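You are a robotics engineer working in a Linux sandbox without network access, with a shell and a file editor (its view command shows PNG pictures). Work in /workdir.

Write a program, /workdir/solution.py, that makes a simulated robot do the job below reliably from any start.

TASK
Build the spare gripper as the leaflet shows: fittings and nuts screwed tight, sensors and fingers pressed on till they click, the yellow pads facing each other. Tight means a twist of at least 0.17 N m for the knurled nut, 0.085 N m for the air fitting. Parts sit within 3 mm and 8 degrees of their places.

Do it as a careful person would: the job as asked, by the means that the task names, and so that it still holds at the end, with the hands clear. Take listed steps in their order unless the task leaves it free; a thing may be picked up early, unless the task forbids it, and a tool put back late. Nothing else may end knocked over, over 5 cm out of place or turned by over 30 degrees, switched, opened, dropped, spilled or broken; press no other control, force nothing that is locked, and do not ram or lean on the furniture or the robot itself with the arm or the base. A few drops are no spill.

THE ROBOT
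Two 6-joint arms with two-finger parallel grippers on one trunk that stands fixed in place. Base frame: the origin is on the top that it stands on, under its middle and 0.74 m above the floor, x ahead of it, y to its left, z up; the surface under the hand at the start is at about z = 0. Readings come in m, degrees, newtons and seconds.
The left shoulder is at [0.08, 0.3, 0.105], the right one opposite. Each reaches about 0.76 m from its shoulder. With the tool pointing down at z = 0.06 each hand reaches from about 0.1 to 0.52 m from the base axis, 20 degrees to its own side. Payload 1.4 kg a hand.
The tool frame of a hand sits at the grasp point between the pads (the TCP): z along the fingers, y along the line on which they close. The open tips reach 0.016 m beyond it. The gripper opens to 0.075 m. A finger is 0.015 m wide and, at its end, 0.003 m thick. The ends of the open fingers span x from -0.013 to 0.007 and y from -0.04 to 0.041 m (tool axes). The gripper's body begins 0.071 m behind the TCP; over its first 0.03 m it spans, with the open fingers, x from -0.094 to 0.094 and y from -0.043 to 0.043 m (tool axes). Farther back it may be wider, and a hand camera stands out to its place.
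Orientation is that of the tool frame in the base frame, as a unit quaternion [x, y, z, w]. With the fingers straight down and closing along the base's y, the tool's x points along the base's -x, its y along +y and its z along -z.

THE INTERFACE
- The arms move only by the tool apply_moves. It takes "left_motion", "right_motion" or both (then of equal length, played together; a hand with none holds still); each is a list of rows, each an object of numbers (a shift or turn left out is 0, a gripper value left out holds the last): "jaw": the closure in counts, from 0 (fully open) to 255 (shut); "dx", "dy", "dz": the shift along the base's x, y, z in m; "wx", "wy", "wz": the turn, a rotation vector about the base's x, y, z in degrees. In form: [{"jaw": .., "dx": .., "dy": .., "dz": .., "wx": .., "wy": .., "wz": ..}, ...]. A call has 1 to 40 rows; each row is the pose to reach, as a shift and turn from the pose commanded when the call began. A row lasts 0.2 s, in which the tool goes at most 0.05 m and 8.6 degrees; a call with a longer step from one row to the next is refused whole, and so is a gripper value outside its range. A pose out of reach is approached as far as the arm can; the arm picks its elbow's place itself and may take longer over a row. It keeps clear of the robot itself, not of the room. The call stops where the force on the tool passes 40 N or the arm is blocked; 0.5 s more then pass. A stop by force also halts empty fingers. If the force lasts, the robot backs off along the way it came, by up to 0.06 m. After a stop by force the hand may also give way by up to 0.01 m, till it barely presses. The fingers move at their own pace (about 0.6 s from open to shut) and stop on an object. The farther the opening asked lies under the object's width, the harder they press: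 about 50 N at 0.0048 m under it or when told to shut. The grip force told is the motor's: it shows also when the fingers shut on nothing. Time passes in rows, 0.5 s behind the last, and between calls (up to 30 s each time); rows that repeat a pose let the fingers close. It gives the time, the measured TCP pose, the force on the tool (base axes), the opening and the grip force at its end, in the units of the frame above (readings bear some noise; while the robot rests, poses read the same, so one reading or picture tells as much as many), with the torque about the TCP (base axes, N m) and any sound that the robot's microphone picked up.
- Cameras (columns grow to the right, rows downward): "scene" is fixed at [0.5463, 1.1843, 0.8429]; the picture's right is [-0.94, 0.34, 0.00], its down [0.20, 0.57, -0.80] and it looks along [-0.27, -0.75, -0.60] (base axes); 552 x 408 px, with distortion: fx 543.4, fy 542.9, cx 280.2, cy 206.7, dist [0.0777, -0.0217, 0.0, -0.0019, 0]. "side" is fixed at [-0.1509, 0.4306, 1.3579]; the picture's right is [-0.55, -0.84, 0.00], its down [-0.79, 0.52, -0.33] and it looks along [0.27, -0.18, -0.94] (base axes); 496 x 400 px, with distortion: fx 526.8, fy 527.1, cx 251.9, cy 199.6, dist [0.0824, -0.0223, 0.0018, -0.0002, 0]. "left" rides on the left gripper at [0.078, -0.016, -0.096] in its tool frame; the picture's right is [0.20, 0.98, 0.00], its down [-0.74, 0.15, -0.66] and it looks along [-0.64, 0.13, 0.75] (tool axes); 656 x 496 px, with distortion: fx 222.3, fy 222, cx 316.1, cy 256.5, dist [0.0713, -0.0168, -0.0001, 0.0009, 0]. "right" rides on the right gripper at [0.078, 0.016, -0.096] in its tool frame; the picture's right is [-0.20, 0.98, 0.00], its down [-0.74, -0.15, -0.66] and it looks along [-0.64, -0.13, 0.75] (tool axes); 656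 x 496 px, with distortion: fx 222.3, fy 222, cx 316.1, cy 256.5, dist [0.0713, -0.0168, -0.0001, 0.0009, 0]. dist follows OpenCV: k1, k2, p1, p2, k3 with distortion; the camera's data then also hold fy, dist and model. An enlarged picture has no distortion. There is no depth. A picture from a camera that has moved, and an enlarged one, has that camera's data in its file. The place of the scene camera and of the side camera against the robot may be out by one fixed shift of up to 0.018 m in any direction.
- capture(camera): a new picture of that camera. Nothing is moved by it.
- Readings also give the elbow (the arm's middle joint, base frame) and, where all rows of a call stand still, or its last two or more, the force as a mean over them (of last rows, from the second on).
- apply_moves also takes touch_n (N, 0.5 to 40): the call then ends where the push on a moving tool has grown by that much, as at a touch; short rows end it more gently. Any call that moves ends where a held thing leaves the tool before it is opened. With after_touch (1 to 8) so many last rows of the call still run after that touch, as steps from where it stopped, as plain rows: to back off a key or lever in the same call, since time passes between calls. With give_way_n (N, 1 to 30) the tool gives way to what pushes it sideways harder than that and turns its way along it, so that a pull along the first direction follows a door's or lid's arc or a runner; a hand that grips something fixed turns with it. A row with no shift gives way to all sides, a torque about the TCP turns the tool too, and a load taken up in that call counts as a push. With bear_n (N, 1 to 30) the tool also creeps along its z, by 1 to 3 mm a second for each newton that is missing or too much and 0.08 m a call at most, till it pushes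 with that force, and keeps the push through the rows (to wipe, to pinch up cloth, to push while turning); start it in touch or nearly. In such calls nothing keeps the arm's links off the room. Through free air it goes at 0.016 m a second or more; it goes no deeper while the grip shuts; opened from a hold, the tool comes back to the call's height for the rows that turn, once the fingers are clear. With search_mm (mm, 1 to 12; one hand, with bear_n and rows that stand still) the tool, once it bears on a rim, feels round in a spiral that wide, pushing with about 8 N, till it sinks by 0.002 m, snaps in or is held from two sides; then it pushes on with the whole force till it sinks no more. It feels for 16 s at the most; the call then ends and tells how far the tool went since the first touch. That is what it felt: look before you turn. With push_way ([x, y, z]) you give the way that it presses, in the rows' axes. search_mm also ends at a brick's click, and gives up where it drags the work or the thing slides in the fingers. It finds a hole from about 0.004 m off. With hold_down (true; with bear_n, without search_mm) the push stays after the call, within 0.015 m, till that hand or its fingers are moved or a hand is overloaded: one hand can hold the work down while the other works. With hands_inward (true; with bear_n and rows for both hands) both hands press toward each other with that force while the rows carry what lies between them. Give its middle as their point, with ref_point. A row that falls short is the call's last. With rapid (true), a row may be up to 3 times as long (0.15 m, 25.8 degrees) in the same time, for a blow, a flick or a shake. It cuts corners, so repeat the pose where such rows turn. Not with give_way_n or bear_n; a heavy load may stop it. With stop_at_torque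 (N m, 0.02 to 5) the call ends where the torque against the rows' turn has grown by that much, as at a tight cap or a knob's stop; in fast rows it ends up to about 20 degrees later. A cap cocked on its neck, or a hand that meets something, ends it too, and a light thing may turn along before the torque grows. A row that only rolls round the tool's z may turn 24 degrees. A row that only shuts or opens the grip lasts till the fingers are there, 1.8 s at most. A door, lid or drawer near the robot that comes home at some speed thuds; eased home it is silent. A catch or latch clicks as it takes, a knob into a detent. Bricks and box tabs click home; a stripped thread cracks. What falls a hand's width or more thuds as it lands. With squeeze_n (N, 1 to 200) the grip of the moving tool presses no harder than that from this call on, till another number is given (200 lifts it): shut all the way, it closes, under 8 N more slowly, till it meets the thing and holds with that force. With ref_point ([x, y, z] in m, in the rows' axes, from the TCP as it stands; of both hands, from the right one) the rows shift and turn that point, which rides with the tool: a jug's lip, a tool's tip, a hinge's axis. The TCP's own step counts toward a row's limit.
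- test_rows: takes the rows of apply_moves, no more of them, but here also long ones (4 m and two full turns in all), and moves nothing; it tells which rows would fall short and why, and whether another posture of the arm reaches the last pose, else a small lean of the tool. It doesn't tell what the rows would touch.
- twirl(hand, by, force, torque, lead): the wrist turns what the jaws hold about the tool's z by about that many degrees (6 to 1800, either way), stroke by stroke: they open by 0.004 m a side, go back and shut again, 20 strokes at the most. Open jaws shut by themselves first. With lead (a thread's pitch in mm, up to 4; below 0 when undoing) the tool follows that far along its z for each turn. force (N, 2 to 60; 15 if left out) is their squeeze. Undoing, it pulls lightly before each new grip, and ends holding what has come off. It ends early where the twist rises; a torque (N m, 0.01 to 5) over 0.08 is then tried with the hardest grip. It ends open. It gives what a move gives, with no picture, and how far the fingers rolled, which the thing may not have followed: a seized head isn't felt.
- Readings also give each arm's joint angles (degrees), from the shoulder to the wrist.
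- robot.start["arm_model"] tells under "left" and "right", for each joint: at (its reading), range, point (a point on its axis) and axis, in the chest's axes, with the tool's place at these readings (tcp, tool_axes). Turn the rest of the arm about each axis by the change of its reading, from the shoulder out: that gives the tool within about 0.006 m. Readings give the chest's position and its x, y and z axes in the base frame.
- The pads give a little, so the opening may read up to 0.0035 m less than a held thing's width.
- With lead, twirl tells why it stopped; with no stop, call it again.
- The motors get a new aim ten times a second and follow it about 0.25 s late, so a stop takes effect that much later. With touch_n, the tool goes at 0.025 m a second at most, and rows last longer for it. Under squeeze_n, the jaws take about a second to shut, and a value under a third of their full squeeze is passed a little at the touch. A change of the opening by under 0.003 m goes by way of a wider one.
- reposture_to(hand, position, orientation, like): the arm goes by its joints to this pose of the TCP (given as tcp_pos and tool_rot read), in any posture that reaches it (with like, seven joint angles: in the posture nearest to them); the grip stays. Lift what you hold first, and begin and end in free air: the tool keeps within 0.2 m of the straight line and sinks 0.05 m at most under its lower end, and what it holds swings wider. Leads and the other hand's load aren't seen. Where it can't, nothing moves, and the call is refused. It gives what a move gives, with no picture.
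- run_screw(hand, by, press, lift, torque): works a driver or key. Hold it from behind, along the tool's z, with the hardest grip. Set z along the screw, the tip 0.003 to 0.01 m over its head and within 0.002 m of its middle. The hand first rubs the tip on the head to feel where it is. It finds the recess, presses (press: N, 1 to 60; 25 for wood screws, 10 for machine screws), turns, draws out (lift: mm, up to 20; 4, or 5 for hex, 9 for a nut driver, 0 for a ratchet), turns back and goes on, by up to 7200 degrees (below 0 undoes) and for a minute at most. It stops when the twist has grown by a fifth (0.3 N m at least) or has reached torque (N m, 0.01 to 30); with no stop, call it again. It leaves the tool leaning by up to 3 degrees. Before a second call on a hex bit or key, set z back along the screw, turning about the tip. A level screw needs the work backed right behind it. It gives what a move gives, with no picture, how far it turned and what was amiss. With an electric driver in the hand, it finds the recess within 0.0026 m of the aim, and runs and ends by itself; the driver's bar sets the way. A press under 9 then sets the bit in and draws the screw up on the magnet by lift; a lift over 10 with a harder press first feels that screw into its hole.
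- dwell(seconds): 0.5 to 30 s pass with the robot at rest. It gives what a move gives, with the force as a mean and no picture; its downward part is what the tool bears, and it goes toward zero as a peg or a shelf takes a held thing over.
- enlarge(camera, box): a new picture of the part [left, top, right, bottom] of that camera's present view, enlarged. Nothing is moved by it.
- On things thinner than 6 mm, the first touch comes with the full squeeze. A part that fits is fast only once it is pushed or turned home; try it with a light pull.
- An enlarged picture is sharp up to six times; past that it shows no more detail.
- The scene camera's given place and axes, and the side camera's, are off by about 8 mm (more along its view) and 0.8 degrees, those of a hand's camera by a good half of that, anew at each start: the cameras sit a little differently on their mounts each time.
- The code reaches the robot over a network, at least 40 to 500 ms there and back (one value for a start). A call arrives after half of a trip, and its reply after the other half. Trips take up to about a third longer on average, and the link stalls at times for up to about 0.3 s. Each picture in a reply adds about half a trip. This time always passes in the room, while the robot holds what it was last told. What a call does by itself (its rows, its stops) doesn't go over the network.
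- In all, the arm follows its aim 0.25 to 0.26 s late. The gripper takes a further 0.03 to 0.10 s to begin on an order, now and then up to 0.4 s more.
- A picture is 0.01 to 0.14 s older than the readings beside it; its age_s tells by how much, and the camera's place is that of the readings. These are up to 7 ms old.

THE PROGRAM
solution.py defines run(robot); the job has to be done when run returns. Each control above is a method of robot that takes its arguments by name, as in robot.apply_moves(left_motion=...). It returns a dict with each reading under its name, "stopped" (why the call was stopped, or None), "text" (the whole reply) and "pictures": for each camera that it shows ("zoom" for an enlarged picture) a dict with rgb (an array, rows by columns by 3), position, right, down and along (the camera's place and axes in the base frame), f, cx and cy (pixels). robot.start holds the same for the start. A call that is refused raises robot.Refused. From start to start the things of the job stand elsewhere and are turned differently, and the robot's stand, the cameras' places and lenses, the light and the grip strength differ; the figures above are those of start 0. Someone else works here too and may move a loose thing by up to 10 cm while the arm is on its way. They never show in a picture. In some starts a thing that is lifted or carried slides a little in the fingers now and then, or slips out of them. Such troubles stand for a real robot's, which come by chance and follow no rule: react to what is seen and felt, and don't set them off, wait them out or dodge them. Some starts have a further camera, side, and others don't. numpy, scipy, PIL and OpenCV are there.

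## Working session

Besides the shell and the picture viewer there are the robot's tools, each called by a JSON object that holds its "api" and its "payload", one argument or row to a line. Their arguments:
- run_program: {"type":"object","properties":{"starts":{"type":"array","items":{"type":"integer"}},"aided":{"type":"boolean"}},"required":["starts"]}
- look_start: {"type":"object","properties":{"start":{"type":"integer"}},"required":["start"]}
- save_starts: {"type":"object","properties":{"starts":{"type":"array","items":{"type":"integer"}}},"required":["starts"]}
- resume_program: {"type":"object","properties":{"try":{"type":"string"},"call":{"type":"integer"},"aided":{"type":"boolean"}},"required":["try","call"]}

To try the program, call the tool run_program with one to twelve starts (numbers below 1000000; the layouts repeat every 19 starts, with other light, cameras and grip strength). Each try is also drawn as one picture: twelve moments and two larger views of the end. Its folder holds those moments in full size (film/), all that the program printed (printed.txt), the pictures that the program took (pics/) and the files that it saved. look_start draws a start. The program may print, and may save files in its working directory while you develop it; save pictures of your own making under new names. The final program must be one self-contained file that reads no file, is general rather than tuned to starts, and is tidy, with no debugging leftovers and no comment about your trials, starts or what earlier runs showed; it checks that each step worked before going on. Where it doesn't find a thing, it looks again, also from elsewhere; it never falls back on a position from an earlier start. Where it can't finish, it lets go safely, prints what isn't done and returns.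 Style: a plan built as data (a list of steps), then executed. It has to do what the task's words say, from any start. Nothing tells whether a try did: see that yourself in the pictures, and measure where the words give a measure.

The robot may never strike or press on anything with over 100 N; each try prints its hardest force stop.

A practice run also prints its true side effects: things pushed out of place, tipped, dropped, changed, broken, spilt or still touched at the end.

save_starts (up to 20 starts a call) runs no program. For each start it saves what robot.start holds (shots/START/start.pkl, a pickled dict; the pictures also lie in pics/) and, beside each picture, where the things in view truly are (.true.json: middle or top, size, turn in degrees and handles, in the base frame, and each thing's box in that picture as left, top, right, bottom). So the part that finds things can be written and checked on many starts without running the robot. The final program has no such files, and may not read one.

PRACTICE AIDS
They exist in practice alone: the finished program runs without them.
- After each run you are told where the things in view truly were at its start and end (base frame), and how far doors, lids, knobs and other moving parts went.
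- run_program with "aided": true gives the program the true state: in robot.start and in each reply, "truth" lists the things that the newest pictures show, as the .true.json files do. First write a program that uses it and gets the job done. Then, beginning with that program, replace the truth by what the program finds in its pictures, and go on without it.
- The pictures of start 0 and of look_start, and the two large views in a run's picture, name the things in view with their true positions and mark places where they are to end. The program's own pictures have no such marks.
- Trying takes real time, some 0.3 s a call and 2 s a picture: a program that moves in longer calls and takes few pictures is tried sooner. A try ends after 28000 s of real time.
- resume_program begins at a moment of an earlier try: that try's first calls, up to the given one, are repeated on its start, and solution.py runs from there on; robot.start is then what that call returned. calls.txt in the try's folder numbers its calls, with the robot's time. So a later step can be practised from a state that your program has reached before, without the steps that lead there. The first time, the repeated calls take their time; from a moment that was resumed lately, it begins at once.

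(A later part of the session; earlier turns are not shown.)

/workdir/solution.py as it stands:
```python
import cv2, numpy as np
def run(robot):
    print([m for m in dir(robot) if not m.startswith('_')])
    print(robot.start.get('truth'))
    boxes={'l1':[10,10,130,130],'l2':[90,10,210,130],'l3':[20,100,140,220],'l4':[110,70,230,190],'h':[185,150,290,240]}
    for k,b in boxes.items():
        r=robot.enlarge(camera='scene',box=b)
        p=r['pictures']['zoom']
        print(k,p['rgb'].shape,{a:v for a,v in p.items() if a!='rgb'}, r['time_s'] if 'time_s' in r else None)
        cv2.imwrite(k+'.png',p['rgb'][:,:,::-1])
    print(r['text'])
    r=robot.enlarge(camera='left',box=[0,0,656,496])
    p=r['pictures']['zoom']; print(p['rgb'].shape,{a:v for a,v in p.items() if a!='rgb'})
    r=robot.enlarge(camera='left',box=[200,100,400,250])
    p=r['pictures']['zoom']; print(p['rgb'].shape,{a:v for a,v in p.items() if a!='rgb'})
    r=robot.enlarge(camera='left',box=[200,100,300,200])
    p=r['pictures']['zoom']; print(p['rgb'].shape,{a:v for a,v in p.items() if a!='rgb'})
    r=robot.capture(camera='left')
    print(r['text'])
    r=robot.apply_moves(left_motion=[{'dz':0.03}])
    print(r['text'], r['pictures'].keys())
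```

{"api": "run_program", "payload": {
  "starts": [6],
  "aided": true
}}

```text
start 6: the program ran to its end; ended at 3 s after 10 calls; force stops 0; side effects: none; picture: runs/002_start6/film.png
truly, at the start (base frame, m): gripper housing middle [0.361, -0.192, 0.03], turned -102.0 degrees; pinion middle [0.163, -0.325, 0.013], turned -131.0 degrees; gripper cover middle [0.459, 0.065, 0.016], turned -98.0 degrees; toothed jaw middle [0.261, 0.024, 0.018], turned -87.0 degrees; dowel pin middle [0.448, -0.357, 0.014], turned 8.0 degrees; toothed jaw middle [0.248, 0.171, 0.018], turned -133.0 degrees; dowel pin middle [0.268, -0.331, 0.014], turned -38.0 degrees; gripper finger middle [0.059, -0.073, 0.034], turned 69.0 degrees; knurled nut middle [0.327, -0.381, 0.009], turned 153.0 degrees; air fitting middle [0.259, -0.408, 0.018], turned 170.0 degrees; jaw sensor middle [0.481, -0.411, 0.024], turned 3.0 degrees; gripper finger middle [0.172, -0.2, 0.034], turned -170.0 degrees; knurled nut middle [0.189, -0.455, 0.009], turned 101.0 degrees; air fitting middle [0.311, -0.522, 0.009], turned 111.0 degrees; jaw sensor middle [0.475, -0.231, 0.024], turned 174.0 degrees; yellow load plug middle [0.448, 0.297, 0.028], turned 0.0 degrees
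truly, at the end (base frame, m): gripper housing middle [0.361, -0.192, 0.03], turned -102.0 degrees; pinion middle [0.163, -0.325, 0.013], turned -131.0 degrees; gripper cover middle [0.459, 0.065, 0.016], turned -98.0 degrees; toothed jaw middle [0.261, 0.024, 0.018], turned -87.0 degrees; dowel pin middle [0.448, -0.357, 0.014], turned 8.0 degrees; toothed jaw middle [0.248, 0.171, 0.018], turned -133.0 degrees; dowel pin middle [0.268, -0.331, 0.014], turned -38.0 degrees; gripper finger middle [0.059, -0.073, 0.034], turned 69.0 degrees; knurled nut middle [0.327, -0.381, 0.009], turned 153.0 degrees; air fitting middle [0.259, -0.408, 0.018], turned 170.0 degrees; jaw sensor middle [0.481, -0.411, 0.024], turned 3.0 degrees; gripper finger middle [0.172, -0.2, 0.034], turned -170.0 degrees; knurled nut middle [0.189, -0.455, 0.009], turned 101.0 degrees; air fitting middle [0.311, -0.522, 0.009], turned 111.0 degrees; jaw sensor middle [0.475, -0.231, 0.024], turned 174.0 degrees; yellow load plug middle [0.448, 0.297, 0.028], turned 0.0 degrees
ay([-0.3282,  0.5718, -0.7519]), 'along': array([ 0.3743, -0.6521, -0.6593]), 'f': 1725.6, 'cx': 720.6, 'cy': 673.3, 'age_s': 0.047} None
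l3 (411, 552, 3) {'position': array([-0.1251,  0.4528,  0.7177]), 'right': array([-0.8673, -0.4978,  0.    ]), 'down': array([-0.3282,  0.5718, -0.7519]), 'along': array([ 0.3743, -0.6521, -0.6593]), 'f': 1718.6, 'cx': 954.1, 'cy': 365.0, 'age_s': 0.031} None
l4 (411, 552, 3) {'position': array([-0.1251,  0.4528,  0.7177]), 'right': array([-0.8673, -0.4978,  0.    ]), 'down': array([-0.3282,  0.5718, -0.7519]), 'along': array([ 0.3743, -0.6521, -0.6593]), 'f': 1714.0, 'cx': 651.4, 'cy': 467.7, 'age_s': 0.019} None
h (411, 552, 3) {'position': array([-0.1251,  0.4528,  0.7177]), 'right': array([-0.8673, -0.4978,  0.    ]), 'down': array([-0.3282,  0.5718, -0.7519]), 'along': array([ 0.3743, -0.6521, -0.6593]), 'f': 2270.5, 'cx': 469.7, 'cy': 258.7, 'age_s': 0.026} None
4.56 times; it has an f, cx and cy of its own
(502, 656, 3) {'position': array([0.3206, 0.2801, 0.2124]), 'right': array([-0.2017,  0.9795, -0.0026]), 'down': array([0.7509, 0.1564, 0.6416]), 'along': array([ 0.6289,  0.1275, -0.7671]), 'f': 235.2, 'cx': 315.8, 'cy': 259.2, 'age_s': 0.024}
(502, 656, 3) {'position': array([0.3206, 0.2801, 0.2124]), 'right': array([-0.2017,  0.9795, -0.0026]), 'down': array([0.7509, 0.1564, 0.6416]), 'along': array([ 0.6289,  0.1275, -0.7671]), 'f': 739.0, 'cx': 379.8, 'cy': 514.3, 'age_s': 0.035}
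(502, 656, 3) {'position': array([0.3206, 0.2801, 0.2124]), 'right': array([-0.2017,  0.9795, -0.0026]), 'down': array([0.7509, 0.1564, 0.6416]), 'along': array([ 0.6289,  0.1275, -0.7671]), 'f': 1152.5, 'cx': 663.6, 'cy': 788.8, 'age_s': 0.046}
taken
time_s: 3.0
left_tcp_pos: [0.3962, 0.2965, 0.1444]
left_tool_rot: [-0.001, 1.0, -0.003, -0.009]
left_wrist_force: [-6.4, 0.1, -3.6]
left_torque: [0.02, -0.08, 0.01]
left_grip_width: 0.0749
left_gripper_force: 0.0
left_joint angles: [0.3, 25.9, 0.0, 68.4, 86.6, 89.6, 0.4]
left_elbow: [0.1923, 0.2984, 0.3441]
right_tcp_pos: [0.1883, -0.6311, 0.12]
right_tool_rot: [0.004, 1.0, -0.012, 0.001]
right_wrist_force: [-0.1, 0.5, 0.5]
right_torque: [0.0, -0.01, 0.06]
right_grip_width: 0.0749
right_gripper_force: 0.1
right_joint angles: [-62.3, 21.3, 0.0, 80.3, 77.1, 90.5, -61.9]
right_elbow: [0.1133, -0.4022, 0.3529]
left joints allow a turn about the tool's z of: [120.0, -120.0]
chest position: [0.0, -0.0002, 0.1049]
chest axes: [[1.0, 0.0, 0.0], [0.0, 1.0, 0.0], [0.0, 0.0, 1.0]] dict_keys([])
```

```bash
cd /workdir; ls -R runs/002_start6 | head -50; head -c 1500 runs/002_start6/printed.txt; cat runs/002_start6/calls.txt; cd runs/002_start6; python3 -c "
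import cv2,numpy as np
ims=[cv2.imread(k+'.png') for k in ['l1','l2','l3','l4']]
cv2.imwrite('/workdir/v/a.png',np.vstack([np.hstack(ims[:2]),np.hstack(ims[2:])]))"
```

```text
runs/002_start6:
calls.txt
film
film.png
h.png
l1.png
l2.png
l3.png
l4.png
pics
printed.txt
solution.py

runs/002_start6/film:
00_0s.png
01_0s.png
02_0s.png
03_0s.png
04_0s.png
05_0s.png
06_3s.png
07_3s.png
08_3s.png
09_3s.png
10_3s.png
11_3s.png

runs/002_start6/pics:
000_left.json
000_left.png
000_right.json
000_right.png
000_scene.json
000_scene.png
000_side.json
000_side.png
001_zoom.json
001_zoom.png
002_zoom.json
002_zoom.png
003_zoom.json
003_zoom.png
004_zoom.json
004_zoom.png
005_zoom.json
005_zoom.png
006_zoom.json
006_zoom.png
007_zoom.json
007_zoom.png
['Refused', 'start']
[{'name': 'gripper housing', 'centre': [0.361, -0.192, 0.03], 'size': [0.17, 0.133, 0.06], 'yaw': -102.0, 'tilt': 0, 'foot_top_z': [0.0, 0.06]}, {'name': 'pinion', 'centre': [0.163, -0.325, 0.013], 'size': [0.02, 0.02, 0.026], 'yaw': -131.0, 'tilt': 0, 'foot_top_z': [0.0, 0.026]}, {'name': 'gripper cover', 'centre': [0.459, 0.065, 0.016], 'size': [0.17, 0.056, 0.008], 'yaw': -98.0, 'tilt': 0, 'foot_top_z': [0.012, 0.02]}, {'name': 'toothed jaw', 'centre': [0.261, 0.024, 0.018], 'size': [0.076, 0.014, 0.036], 'yaw': -87.0, 'tilt': 0, 'foot_top_z': [0.0, 0.036]}, {'name': 'dowel pin', 'centre': [0.448, -0.357, 0.014], 'size': [0.01, 0.01, 0.028], 'yaw': 8.0, 'tilt': 0, 'foot_top_z': [0.0, 0.028]}, {'name': 'toothed jaw', 'centre': [0.248, 0.171, 0.018], 'size': [0.076, 0.014, 0.036], 'yaw': -133.0, 'tilt': 0, 'foot_top_z': [0.0, 0.036]}, {'name': 'dowel pin', 'centre': [0.268, -0.331, 0.014], 'size': [0.01, 0.01, 0.028], 'yaw': -38.0, 'tilt': 0, 'foot_top_z': [0.0, 0.028]}, {'name': 'gripper finger', 'centre': [0.059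, -0.073, 0.034], 'size': [0.021, 0.037, 0.068], 'yaw': 69.0, 'tilt': 0, 'foot_top_z': [0.0, 0.068]}, {'name': 'knurled nut', 'centre': [0.327, -0.381, 0.009], 'size': [0.024, 0.024, 0.018], 'yaw': 153.0, 'tilt': 0, 'foot_top_z': [0.0, 0.018]}, {'name': 'air fitting', 'centre': [0.259, -0.408, 0.018], 'size': [0.021, 0.018, 0.036], 'yaw': 170.0, 'tilt': 0, 'foot_top_z': [0.0, 0.036]}, {'name': 'jaw sensor', 'centre': [0.481, -0.411, 0.024], 'siz1 0.2 s enlarge
2 0.4 s enlarge
3 0.6 s enlarge
4 0.9 s enlarge
5 1.1 s enlarge
6 1.3 s enlarge
7 1.5 s enlarge
8 1.8 s enlarge
9 2.1 s capture
10 3.0 s apply_moves
```

View /workdir/v/a.png

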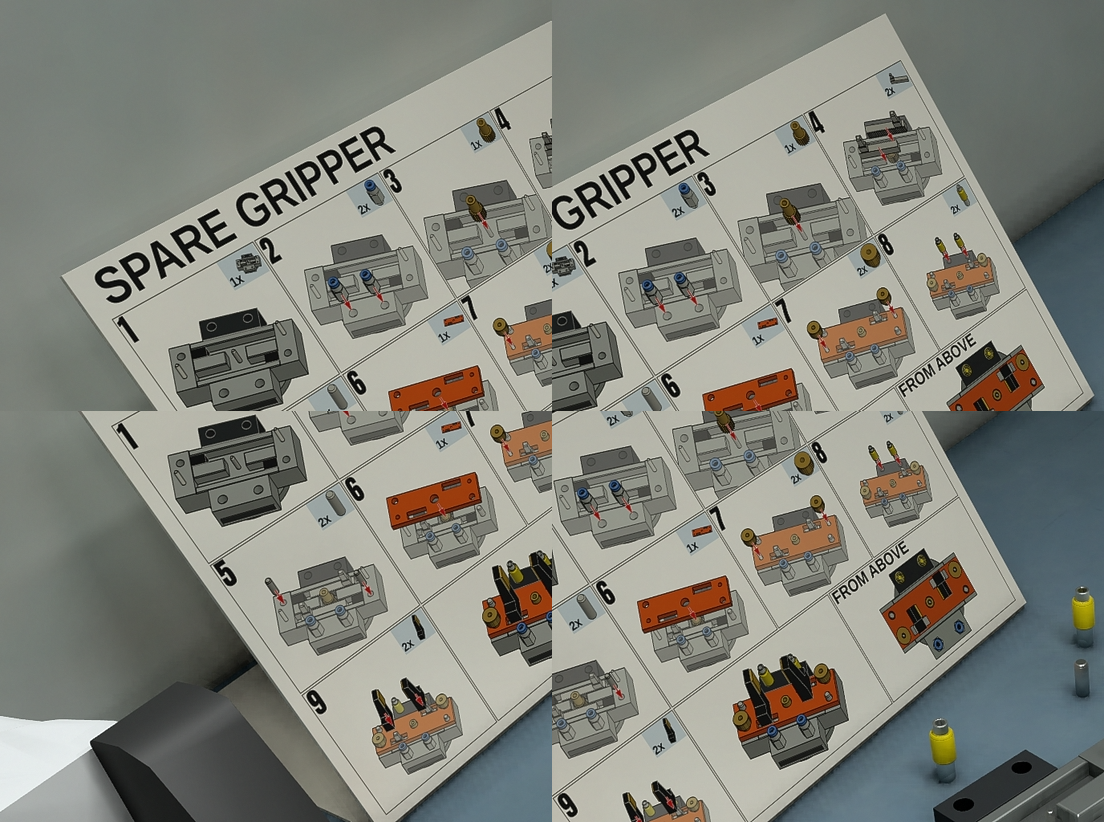

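```bash
cd /workdir; cat > kin.py <<'E'
import numpy as np, cv2
from scipy.spatial.transform import Rotation as Rot
def unit(v):
    v=np.asarray(v,float); return v/np.linalg.norm(v)
def rv(v): return Rot.from_rotvec(np.asarray(v,float)).as_matrix()
def rz(d): return rv([0,0,np.radians(d)])
class Kin:
    IDX=[0,1,3,4,5,6]
    def __init__(s,model,chest):
        s.at=np.array(model['at'])[s.IDX]; s.rng=np.array(model['range'])[s.IDX]
        s.pt=np.array(model['point'])[s.IDX]+chest; s.ax=np.array([unit(model['axis'][i]) for i in s.IDX])
        s.tcp=np.array(model['tcp'])+chest; s.R=Rot.from_matrix(np.array(model['tool_axes']).T).as_matrix()
    def chain(s,q):
        R=np.eye(3); t=np.zeros(3); pts=[]; axs=[]
        for i in range(6):
            pts.append(R@s.pt[i]+t); axs.append(R@s.ax[i])
            r=cv2.Rodrigues(s.ax[i]*np.radians(q[i]-s.at[i]))[0]
            t=R@(s.pt[i]-r@s.pt[i])+t; R=R@r
        return R@s.tcp+t,R@s.R,np.array(pts),np.array(axs)
    def jac(s,q):
        p,R,pts,axs=s.chain(q)
        return np.vstack([np.cross(axs,p-pts).T,axs.T])
    def ik(s,p,R,q0=None):
        q=np.array(s.at if q0 is None else q0,float)
        for _ in range(60):
            P,Rr,pts,axs=s.chain(q)
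            e=np.r_[p-P,0.3*cv2.Rodrigues(R@Rr.T)[0].ravel()]
            if np.linalg.norm(e)<1e-5: break
            J=np.vstack([np.cross(axs,P-pts).T,0.3*axs.T])
            d=np.degrees(J.T@np.linalg.solve(J@J.T+1e-5*np.eye(6),e))
            q+=d*min(1,20/np.abs(d).max())
        m=min((q-s.rng[:,0]).min(),(s.rng[:,1]-q).min())
        return q,(m if np.linalg.norm(e)<1e-3 else -99)
DOWN=np.diag([-1.,1,-1])
E
python3 -c "
from kin import *
import pickle
s=pickle.load(open('shots/0/start.pkl','rb'))
k=Kin(s['arm_model']['left'],np.array(s['chest position']))
p,R,pts,axs=k.chain(k.at)
print(p); print((pts-p)@R); print(axs@R)
np.set_printoptions(precision=1,suppress=True,linewidth=200)
for yaw in [0,90,180]:
  print('yaw',yaw)
  for z in [0.01,0.05,0.1,0.13,0.16,0.2]:
    print(z,[ (r,round(float(k.ik(np.array([0.06+r,0.3,z]),rz(yaw)@DOWN,[0,25,76,79,90,yaw])[0][3]))) for r in [0.05,0.1,0.15,0.2,0.25,0.3,0.35,0.4,0.45,0.5,0.52,0.55]])
for r in [0.05,0.1,0.15,0.2,0.25,0.3,0.35,0.4,0.45,0.48,0.5,0.52,0.55]: print(r,k.ik(np.array([0.06+r,0.3,0.05]),DOWN))
"
```

```text
[0.398  0.2959 0.1124]
[[ 3.37003176e-01  4.22087223e-03  5.40098498e-02]
 [ 3.17725966e-01  3.72986633e-03  1.27666913e-02]
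 [ 2.07933515e-01  1.23482370e-03 -2.27290890e-01]
 [-4.39769840e-02 -5.30701628e-04 -2.40313698e-01]
 [-8.34858008e-02 -1.70367723e-04 -1.66298202e-01]
 [-4.40009371e-02  6.68766500e-05 -1.30998638e-01]]
[[-1.75988631e-02  7.30380413e-03  9.99818451e-01]
 [-6.68450114e-03  9.99950111e-01 -7.42242691e-03]
 [-6.68450114e-03  9.99950111e-01 -7.42242691e-03]
 [-6.68450114e-03  9.99950111e-01 -7.42242691e-03]
 [-9.99977644e-01 -6.68649102e-03 -4.92753670e-05]
 [ 1.82512174e-06  4.25007382e-06 -1.00000000e+00]]
yaw 0
0.01 [(0.05, 64), (0.1, 54), (0.15, 49), (0.2, 48), (0.25, 49), (0.3, 52), (0.35, 57), (0.4, 65), (0.45, 77), (0.5, 99), (0.52, 99), (0.55, 99)]
0.05 [(0.05, 74), (0.1, 65), (0.15, 60), (0.2, 58), (0.25, 59), (0.3, 61), (0.35, 66), (0.4, 73), (0.45, 88), (0.5, 104), (0.52, 104), (0.55, 102)]
0.1 [(0.05, 85), (0.1, 77), (0.15, 72), (0.2, 70), (0.25, 70), (0.3, 72), (0.35, 76), (0.4, 85), (0.45, 112), (0.5, 109), (0.52, 108), (0.55, 107)]
0.13 [(0.05, 91), (0.1, 84), (0.15, 79), (0.2, 77), (0.25, 77), (0.3, 79), (0.35, 83), (0.4, 93), (0.45, 114), (0.5, 112), (0.52, 111), (0.55, 109)]
0.16 [(0.05, 96), (0.1, 90), (0.15, 86), (0.2, 84), (0.25, 84), (0.3, 86), (0.35, 91), (0.4, 111), (0.45, 117), (0.5, 114), (0.52, 113), (0.55, 112)]
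0.2 [(0.05, 104), (0.1, 98), (0.15, 95), (0.2, 93), (0.25, 93), (0.3, 96), (0.35, 104), (0.4, 123), (0.45, 120), (0.5, 117), (0.52, 116), (0.55, 115)]
yaw 90
0.01 [(0.05, 71), (0.1, 60), (0.15, 53), (0.2, 49), (0.25, 48), (0.3, 50), (0.35, 53), (0.4, 58), (0.45, 66), (0.5, 80), (0.52, 102), (0.55, 99)]
0.05 [(0.05, 81), (0.1, 71), (0.15, 64), (0.2, 59), (0.25, 58), (0.3, 59), (0.35, 62), (0.4, 67), (0.45, 74), (0.5, 96), (0.52, 105), (0.55, 104)]
0.1 [(0.05, 90), (0.1, 82), (0.15, 76), (0.2, 72), (0.25, 70), (0.3, 70), (0.35, 73), (0.4, 77), (0.45, 87), (0.5, 111), (0.52, 110), (0.55, 109)]
0.13 [(0.05, 96), (0.1, 88), (0.15, 82), (0.2, 78), (0.25, 77), (0.3, 77), (0.35, 79), (0.4, 85), (0.45, 97), (0.5, 114), (0.52, 113), (0.55, 111)]
0.16 [(0.05, 101), (0.1, 94), (0.15, 89), (0.2, 85), (0.25, 83), (0.3, 84), (0.35, 86), (0.4, 93), (0.45, 120), (0.5, 116), (0.52, 115), (0.55, 114)]
0.2 [(0.05, 108), (0.1, 102), (0.15, 97), (0.2, 94), (0.25, 93), (0.3, 93), (0.35, 97), (0.4, 107), (0.45, 123), (0.5, 120), (0.52, 118), (0.55, 117)]
yaw 180
0.01 [(0.05, 94), (0.1, 75), (0.15, 61), (0.2, 53), (0.25, 49), (0.3, 48), (0.35, 50), (0.4, 53), (0.45, 59), (0.5, 67), (0.52, 71), (0.55, 82)]
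0.05 [(0.05, 98), (0.1, 83), (0.15, 72), (0.2, 64), (0.25, 59), (0.3, 58), (0.35, 59), (0.4, 62), (0.45, 67), (0.5, 75), (0.52, 80), (0.55, 95)]
0.1 [(0.05, 104), (0.1, 92), (0.15, 83), (0.2, 76), (0.25, 72), (0.3, 70), (0.35, 70), (0.4, 73), (0.45, 78), (0.5, 88), (0.52, 97), (0.55, 111)]
0.13 [(0.05, 108), (0.1, 98), (0.15, 89), (0.2, 82), (0.25, 78), (0.3, 77), (0.35, 77), (0.4, 80), (0.45, 85), (0.5, 99), (0.52, 115), (0.55, 114)]
0.16 [(0.05, 112), (0.1, 103), (0.15, 95), (0.2, 89), (0.25, 85), (0.3, 83), (0.35, 84), (0.4, 87), (0.45, 93), (0.5, 119), (0.52, 118), (0.55, 116)]
0.2 [(0.05, 118), (0.1, 109), (0.15, 102), (0.2, 97), (0.25, 94), (0.3, 93), (0.35, 94), (0.4, 97), (0.45, 109), (0.5, 123), (0.52, 121), (0.55, 119)]
0.05 (array([ -0.1, -42.4, 148.4,  74. ,  90. ,  -0.1]), np.float64(13.974674373675285))
0.1 (array([ -0.1, -27.9, 142.7,  65.2,  90. ,  -0.1]), np.float64(22.763964132408077))
0.15 (array([ -0. , -15. , 134.9,  60.2,  90. ,  -0. ]), np.float64(27.848361923843747))
0.2 (array([ -0. ,  -3.4, 125.3,  58.1,  90. ,  -0. ]), np.float64(29.884138693238675))
0.25 (array([ -0. ,   7.3, 114.2,  58.5,  90. ,  -0. ]), np.float64(29.48711801301429))
0.3 (array([ -0. ,  17.8, 101.3,  61. ,  90. ,  -0. ]), np.float64(27.017145674888006))
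0.35 (array([-0. , 28.5, 86. , 65.5, 90. , -0. ]), np.float64(22.483510456181023))
0.4 (array([-0. , 40.7, 66.5, 72.8, 90. , -0. ]), np.float64(15.2061713260794))
0.45 (array([-0. , 59.1, 33.3, 87.6, 90. , -0. ]), np.float64(0.437143875489312))
0.48 (array([ -0. ,  78.4,  -3.8, 105.2,  90. ,  -0. ]), -99)
0.5 (array([ -0. ,  79. ,  -3.8, 104.3,  90. ,  -0. ]), -99)
0.52 (array([ -0. ,  79.7,  -3.8, 103.5,  90. ,  -0. ]), -99)
0.55 (array([ -0. ,  80.6,  -3.8, 102.4,  90. ,  -0. ]), -99)
```

```bash
cd /workdir; cat > cam.py <<'E'
import numpy as np, cv2
class Cam:
    def __init__(s,p):
        s.rgb=p.get('rgb'); s.pos=np.array(p['position'],float)
        M=np.array([p['right'],p['down'],p['along']],float).T
        u,_,vt=np.linalg.svd(M); s.R=u@vt
        s.K=np.array([[p['f'],0,p['cx']],[0,p.get('fy',p['f']),p['cy']],[0,0,1.]])
        s.dist=np.array(p.get('dist',np.zeros(5)),float)
    def project(s,P):
        P=np.asarray(P,float); c=(P.reshape(-1,3)-s.pos)@s.R
        x=c[:,0]/c[:,2]; y=c[:,1]/c[:,2]; r2=np.minimum(x*x+y*y,4.0); k1,k2,p1,p2,k3=s.dist
        g=1+k1*r2+k2*r2*r2+k3*r2**3
        u=x*g+2*p1*x*y+p2*(r2+2*x*x); v=y*g+p1*(r2+2*y*y)+2*p2*x*y
        return np.c_[u*s.K[0,0]+s.K[0,2],v*s.K[1,1]+s.K[1,2]].reshape(P.shape[:-1]+(2,))
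    def ray(s,uv):
        uv=np.asarray(uv,float); n=cv2.undistortPointsIter(uv.reshape(-1,1,2),s.K,s.dist,None,None,(3,30,1e-9)).reshape(-1,2)
        return (np.c_[n,np.ones(len(n))]@s.R.T).reshape(uv.shape[:-1]+(3,))
    def hit(s,uv,z=0.0):
        d=s.ray(uv); return s.pos+d*((z-s.pos[2])/d[...,2:3])
E
python3 -c "
from cam import *
import pickle
s=pickle.load(open('shots/6/start.pkl','rb'))
c=Cam(s['pictures']['scene'])
print(c.hit([[228,130],[108,222]]))
ims=[]
for i in range(19):
    s=pickle.load(open(f'shots/{i}/start.pkl','rb'))
    X,Y=np.meshgrid(np.linspace(0.8,-0.2,300),np.linspace(0.8,-0.7,450),indexing='ij')
    best=max(['scene','side'],key=lambda k:-s['pictures'][k]['along'][2])
    c=Cam(s['pictures'][best])
    uv=c.project(np.dstack([X,Y,0*X])).astype(np.float32)
    im=cv2.remap(c.rgb,uv[...,0],uv[...,1],cv2.INTER_LINEAR); cv2.putText(im,str(i),(5,20),0,0.7,(255,0,0),2); ims.append(im)
ims.append(ims[0]*0)
cv2.imwrite('v/a.png',np.vstack([np.hstack(ims[i*4:i*4+4]) for i in range(5)])[:,:,::-1])
"
```

```text
[[ 0.55516207 -0.45538802  0.        ]
 [ 0.57035605 -0.03574302  0.        ]]
```

View /workdir/v/a.png

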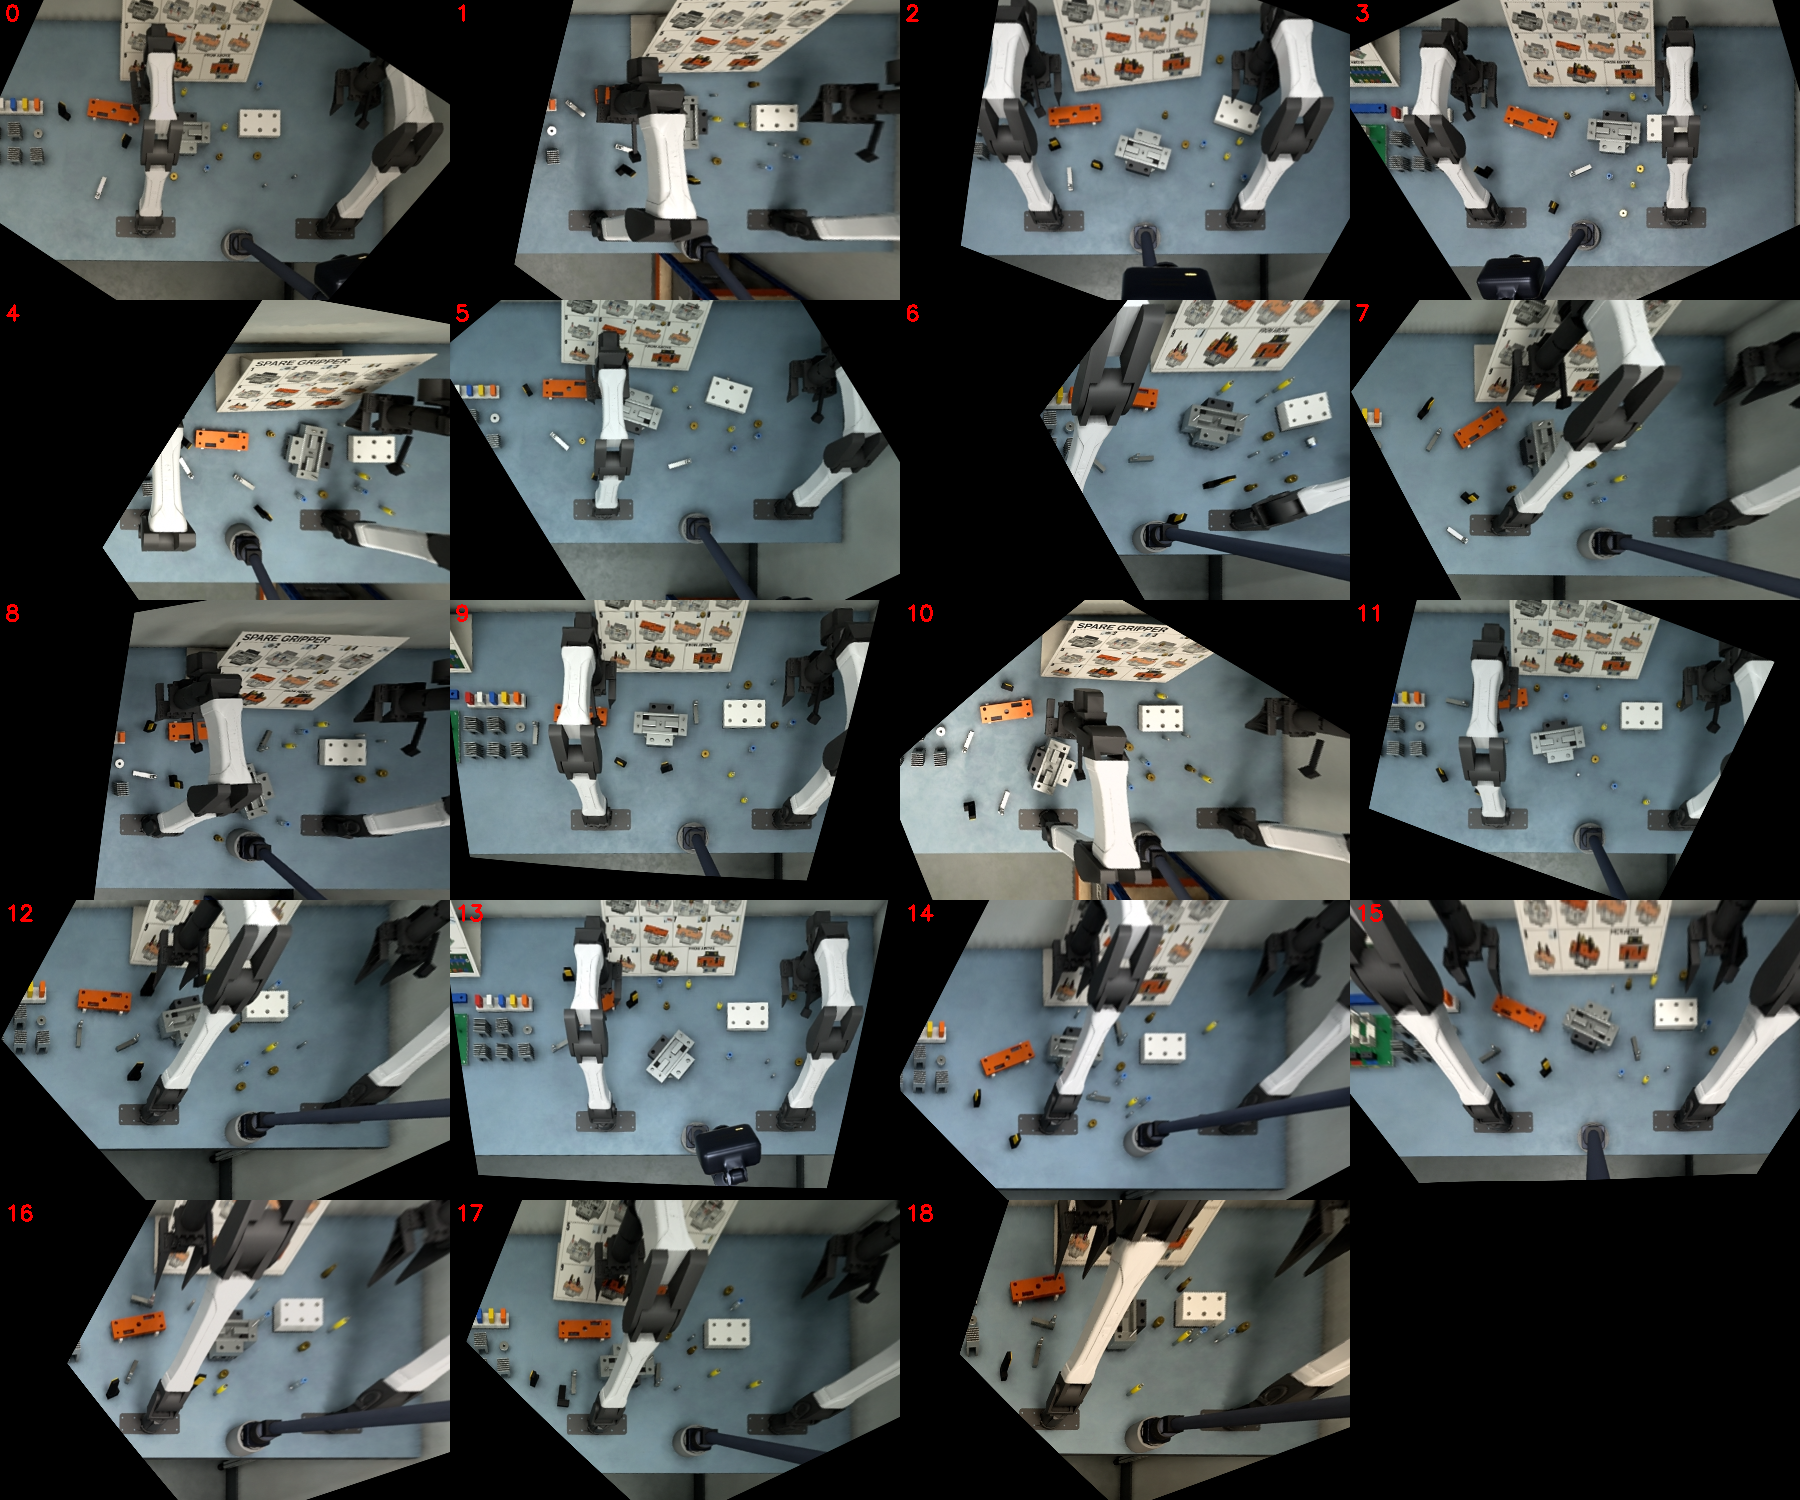

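```bash
cd /workdir; cat > dev.py <<'E'
import pickle, time
np.set_printoptions(precision=4,suppress=True,linewidth=200)
def ang(R): return np.degrees(Rot.from_matrix(R).as_rotvec())
class Arm:
    def __init__(s,robot,name):
        s.r=robot; s.n=name; st=robot.start
        m=st.get('arm_model') or pickle.load(open('/workdir/shots/0/start.pkl','rb'))['arm_model']
        s.k=Kin(m[name],np.array(st['chest position']))
        s.read(st); s.cp=s.p.copy(); s.cR=s.R.copy(); s.shots=[]
        sg=1 if name=='left' else -1
        s.camp=np.array([0.078,-0.016*sg,-0.096])
        M=np.array([[0.2*sg,0.98,0],[-0.74,0.15*sg,-0.66],[-0.64,0.13*sg,0.75]]).T
        u,_,vt=np.linalg.svd(M); s.camR=u@vt
    def read(s,r):
        n=s.n; s.last=r
        s.p=np.array(r[n+'_tcp_pos']); s.R=Rot.from_quat(r[n+'_tool_rot']).as_matrix()
        s.q=np.array(r[n+'_joint angles'])[Kin.IDX]; s.f=np.array(r[n+'_wrist_force']); s.t=np.array(r[n+'_torque']); s.w=r[n+'_grip_width']; s.gf=r[n+'_gripper_force']
    def rows(s,poses,jaw=None,**kw):
        rows=[]
        for p,R in poses:
            d=p-s.cp; w=ang(R@s.cR.T)
            rows.append(dict(dx=float(d[0]),dy=float(d[1]),dz=float(d[2]),wx=float(w[0]),wy=float(w[1]),wz=float(w[2])))
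            if jaw is not None: rows[-1]['jaw']=jaw
        r=s.r.apply_moves(**{s.n+'_motion':rows},**kw); s.read(r)
        s.cp,s.cR=poses[-1][0].copy(),poses[-1][1].copy()
        if r['stopped']: print('STOP',r['stopped']); s.cp,s.cR=s.p.copy(),s.R.copy()
        return r
    def line(s,p,R=None,step=0.035,**kw):
        p=np.array(p,float); R=s.cR if R is None else R
        w=ang(R@s.cR.T); n=int(max(1,np.ceil(np.linalg.norm(p-s.cp)/step),np.ceil(np.linalg.norm(w)/8)))
        return s.rows([(s.cp+(p-s.cp)*i/n,rv(np.radians(w)*i/n)@s.cR) for i in range(1,n+1)],**kw)
    def joint(s,p,R,**kw):
        q0,_=s.k.ik(s.cp,s.cR,s.q); q1,m=s.ik(p,R)
        if m<0: print('unreachable',p,q1); return None
        for n in range(1,60):
            P=[s.k.chain(q0+(q1-q0)*i/n)[:2] for i in range(n+1)]
            if all(np.linalg.norm(a[0]-b[0])<0.04 and np.linalg.norm(ang(a[1]@b[1].T))<8 for a,b in zip(P,P[1:])): break
        for i in range(1,n+1,20): r=s.rows(P[i:i+20],**kw)
        return r
    def ik(s,p,R):
        sg=1 if s.n=='left' else -1
        az=np.degrees(np.arctan2(p[1]-0.3*sg,p[0]-0.06)); yaw=np.degrees(np.arctan2(-R[0,1],R[1,1]))
        return s.k.ik(p,R,[-sg*az,15,100,60,90,sg*((yaw-az+180)%360-180)])
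    def campose(s,target,az,el,dist,roll=0,uv=(0,-0.45)):
        a,e=np.radians([az,el]); d=np.array([np.cos(a)*np.cos(e),np.sin(a)*np.cos(e),-np.sin(e)])
        right=np.array([-np.sin(a),np.cos(a),0]); C=np.array([right,np.cross(d,right),d]).T@rz(roll)
        v=unit([uv[0],uv[1],1]); ax=np.cross(v,[0,0,1.]); C=C@rv(ax/max(np.linalg.norm(ax),1e-9)*np.arccos(v[2]))
        R=C@s.camR.T; return np.array(target)-d*dist-R@s.camp,R
    def cam(s):
        return Cam(dict(position=s.p+s.R@s.camp,**dict(zip(['right','down','along'],(s.R@s.camR).T)),f=222.3,fy=222,cx=316.1,cy=256.5,dist=[0.0713,-0.0168,0,0,0]))
    def zoom(s,target,size,tag):
        c=s.cam(); u,v=c.project(np.array(target)); h=size/2*222/((np.array(target)-c.pos)@c.R[:,2]); h=max(h,41)
        b=[int(max(0,u-h*1.31)),int(max(0,v-h)),int(min(656,u+h*1.31)),int(min(496,v+h))]
        return s.keep(s.r.enlarge(camera=s.n,box=b)['pictures']['zoom'],tag)
    def snap(s,tag): return s.keep(s.r.capture(camera=s.n)['pictures'][s.n],tag)
    def keep(s,p,tag):
        p=dict(p); p.update(tcp=s.p,toolR=s.R,q=s.q,w=s.w,arm=s.n,truth=s.last.get('truth'))
        pickle.dump(p,open(tag+'.pkl','wb')); cv2.imwrite(tag+'.png',p['rgb'][:,:,::-1]); return p
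    def log(s,tag=''):
        print(tag,'t',s.last['time_s'],'p',s.p,'err mm',np.round((s.p-s.cp)*1000,1),'deg',np.round(ang(s.R@s.cR.T),1),'f',s.f,'tq',s.t,'q',s.q,'w',s.w)
E
cat > mk.sh <<'E'
#!/bin/bash
cat /workdir/kin.py /workdir/cam.py /workdir/dev.py "$1" > /workdir/solution.py
E
chmod +x mk.sh
cat > e1.py <<'E'
def run(robot):
    L=Arm(robot,'left'); Rr=Arm(robot,'right')
    T={}
    for t in robot.start['truth']: T.setdefault(t['name'],[]).append(np.array(t['centre']))
    L.line(L.cp+[0,0,0.03]); L.log()
    p,R=L.campose([0.66,0.0,0.15],-20,25,0.33); L.joint(p,R); L.log('leaf'); L.snap('leaf')
    r=robot.capture(camera='left')
    for i,b in enumerate([[170,40,330,160],[310,40,470,160],[170,140,330,260],[310,140,470,260]]):
        L.keep(robot.enlarge(camera='left',box=b)['pictures']['zoom'],f'leaf{i}')
    H=T['gripper housing'][0]
    for i,(az,el,d) in enumerate([(-45,85,0.3),(-45,60,0.28),(-90,55,0.27),(0,55,0.27),(-45,35,0.3)]):
        p,R=L.campose(H,az,el,d)
        if L.joint(p,R): L.log(f'h{i}'); L.zoom(H,0.17,f'h{i}')
    H=T['gripper cover'][0]
    for i,(az,el,d) in enumerate([(-10,85,0.25),(-10,45,0.27)]):
        p,R=L.campose(H,az,el,d)
        if L.joint(p,R): L.log(f'c{i}'); L.zoom(H,0.16,f'c{i}')
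E
./mk.sh e1.py
```

```text
(no output)
```

{"api": "run_program", "payload": {
  "starts": [2],
  "aided": true
}}

```text
start 2: the program ran to its end; ended at 16 s after 18 calls; force stops 0; side effects: none; picture: runs/003_start2/film.png
truly, at the start (base frame, m): gripper housing middle [0.276, 0.004, 0.03], turned 73.0 degrees; pinion middle [0.405, -0.069, 0.013], turned 113.0 degrees; gripper cover middle [0.405, 0.227, 0.016], turned -85.0 degrees; toothed jaw middle [0.197, 0.245, 0.018], turned 4.0 degrees; dowel pin middle [0.174, -0.221, 0.014], turned -32.0 degrees; toothed jaw middle [0.457, 0.39, 0.018], turned 141.0 degrees; dowel pin middle [0.363, -0.371, 0.014], turned 20.0 degrees; gripper finger middle [0.239, 0.156, 0.034], turned 162.0 degrees; knurled nut middle [0.307, -0.135, 0.009], turned 35.0 degrees; air fitting middle [0.304, -0.191, 0.018], turned 103.0 degrees; jaw sensor middle [0.263, -0.267, 0.024], turned -92.0 degrees; gripper finger middle [0.304, 0.294, 0.034], turned -160.0 degrees; knurled nut middle [0.587, -0.25, 0.009], turned -50.0 degrees; air fitting middle [0.195, -0.32, 0.018], turned 110.0 degrees; jaw sensor middle [0.311, -0.308, 0.024], turned -47.0 degrees; pin holder middle [0.4, -0.304, 0.013], turned -110.0 degrees
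truly, at the end (base frame, m): gripper housing middle [0.276, 0.004, 0.03], turned 73.0 degrees; pinion middle [0.405, -0.069, 0.013], turned 113.0 degrees; gripper cover middle [0.405, 0.227, 0.016], turned -85.0 degrees; toothed jaw middle [0.197, 0.245, 0.018], turned 4.0 degrees; dowel pin middle [0.174, -0.221, 0.014], turned -32.0 degrees; toothed jaw middle [0.457, 0.39, 0.018], turned 141.0 degrees; dowel pin middle [0.363, -0.371, 0.014], turned 20.0 degrees; gripper finger middle [0.239, 0.156, 0.034], turned 162.0 degrees; knurled nut middle [0.307, -0.135, 0.009], turned 35.0 degrees; air fitting middle [0.304, -0.191, 0.018], turned 103.0 degrees; jaw sensor middle [0.263, -0.267, 0.024], turned -92.0 degrees; gripper finger middle [0.304, 0.294, 0.034], turned -160.0 degrees; knurled nut middle [0.587, -0.25, 0.009], turned -50.0 degrees; air fitting middle [0.195, -0.32, 0.018], turned 110.0 degrees; jaw sensor middle [0.311, -0.308, 0.024], turned -47.0 degrees; pin holder middle [0.4, -0.304, 0.013], turned -110.0 degrees
 t 0.8 p [0.3963 0.2956 0.1454] err mm [-1.3 -0.6  2.9] deg [-0.1 -0.5  0. ] f [-2.3 -0.5 -1.2] tq [ 0.   -0.11  0.01] q [ 0.5 25.8 68.3 86.6 89.6  0.4] w 0.0748
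leaf t 3.2 p [0.4945 0.058  0.2858] err mm [-1.6 -1.8  1.1] deg [-0.4  0.1 -0.1] f [-4.   3.6 -5.9] tq [-0.08 -0.04 -0.05] q [32.3 27.  43.4 62.1 98.8 -3. ] w 0.0748
unreachable [ 0.2987 -0.0186  0.2185] [ 52.9089  51.0473  20.     120.5486  88.3737  -3.7552]
h1 t 6.3 p [0.2498 0.0313 0.1966] err mm [ 2.5 -1.5 -0.5] deg [ 0.2 -0.4 -0.2] f [ 2.4 -2.7  2.4] tq [0.02 0.   0.  ] q [56.3 12.7 73.2 81.2 92.9 -0.7] w 0.0748
h2 t 8.3 p [0.2753 0.0538 0.1834] err mm [-0.8  0.5 -1.3] deg [ 0.5 -0.1  0.3] f [ 1.1 -1.3  1.6] tq [0.06 0.04 0.02] q [ 49.    6.9  83.1  76.4  78.7 -50.9] w 0.0748
h3 t 11.5 p [0.2266 0.0033 0.1835] err mm [-0.1 -0.8 -1.2] deg [-0.3  0.1 -0.2] f [-0.5  4.7 -4.4] tq [-0.1   0.01 -0.1 ] q [ 62.9  14.8  73.3  83.1 105.8  50. ] w 0.0748
h4 t 13.6 p [0.1884 0.0923 0.1763] err mm [-0.1  0.7  0.6] deg [0.2 0.1 0.4] f [0.7 0.3 3. ] tq [0.04 0.04 0.04] q [ 66.1 -28.8 119.4  53.5 103.    5.7] w 0.0748
unreachable [0.4408 0.2208 0.1547] [ 12.5547  56.0273  20.     115.7813  89.4731  -9.0017]
c1 t 15.6 p [0.3294 0.2418 0.163 ] err mm [-1.3  1.6  3.2] deg [0.1 0.1 0.4] f [-2.3 -0.4 -2.1] tq [ 0.02 -0.09  0.04] q [ 14.9 -14.9 110.7  56.4  92.6  -7. ] w 0.0748
```

```bash
cd /workdir; cat > mont.py <<'E'
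#!/usr/bin/env python3
import sys,cv2,numpy as np
def mont(ims,cols,out='/workdir/v/a.png',scale=1):
    ims=[cv2.resize(i,None,fx=scale,fy=scale,interpolation=cv2.INTER_AREA if scale<1 else cv2.INTER_CUBIC) for i in ims]
    h=max(i.shape[0] for i in ims); w=max(i.shape[1] for i in ims)
    ims=[cv2.copyMakeBorder(i,0,h-i.shape[0],0,w-i.shape[1],0) for i in ims]
    while len(ims)%cols: ims.append(ims[0]*0)
    cv2.imwrite(out,np.vstack([np.hstack(ims[i:i+cols]) for i in range(0,len(ims),cols)]))
if __name__=='__main__':
    cols=int(sys.argv[1]); scale=float(sys.argv[2]); ims=[]
    for f in sys.argv[3:]:
        im=cv2.imread(f if f.endswith('.png') else f+'.png')
        if im is None: continue
        im=np.ascontiguousarray(im[::-1,::-1]); cv2.putText(im,f.split('/')[-1].replace('.png',''),(5,int(16/scale)),0,0.5/scale,(0,0,255),max(1,int(1/scale+.5))); ims.append(im)
    mont(ims,cols,scale=scale)
E
chmod +x mont.py; cd runs/003_start2; ../../mont.py 2 1 leaf3 leaf2 leaf1 leaf0; cp ../../v/a.png ../../v/b.png;  ../../mont.py 2 1 h1 h2 h3 h4 c1
```

```text
(no output)
```

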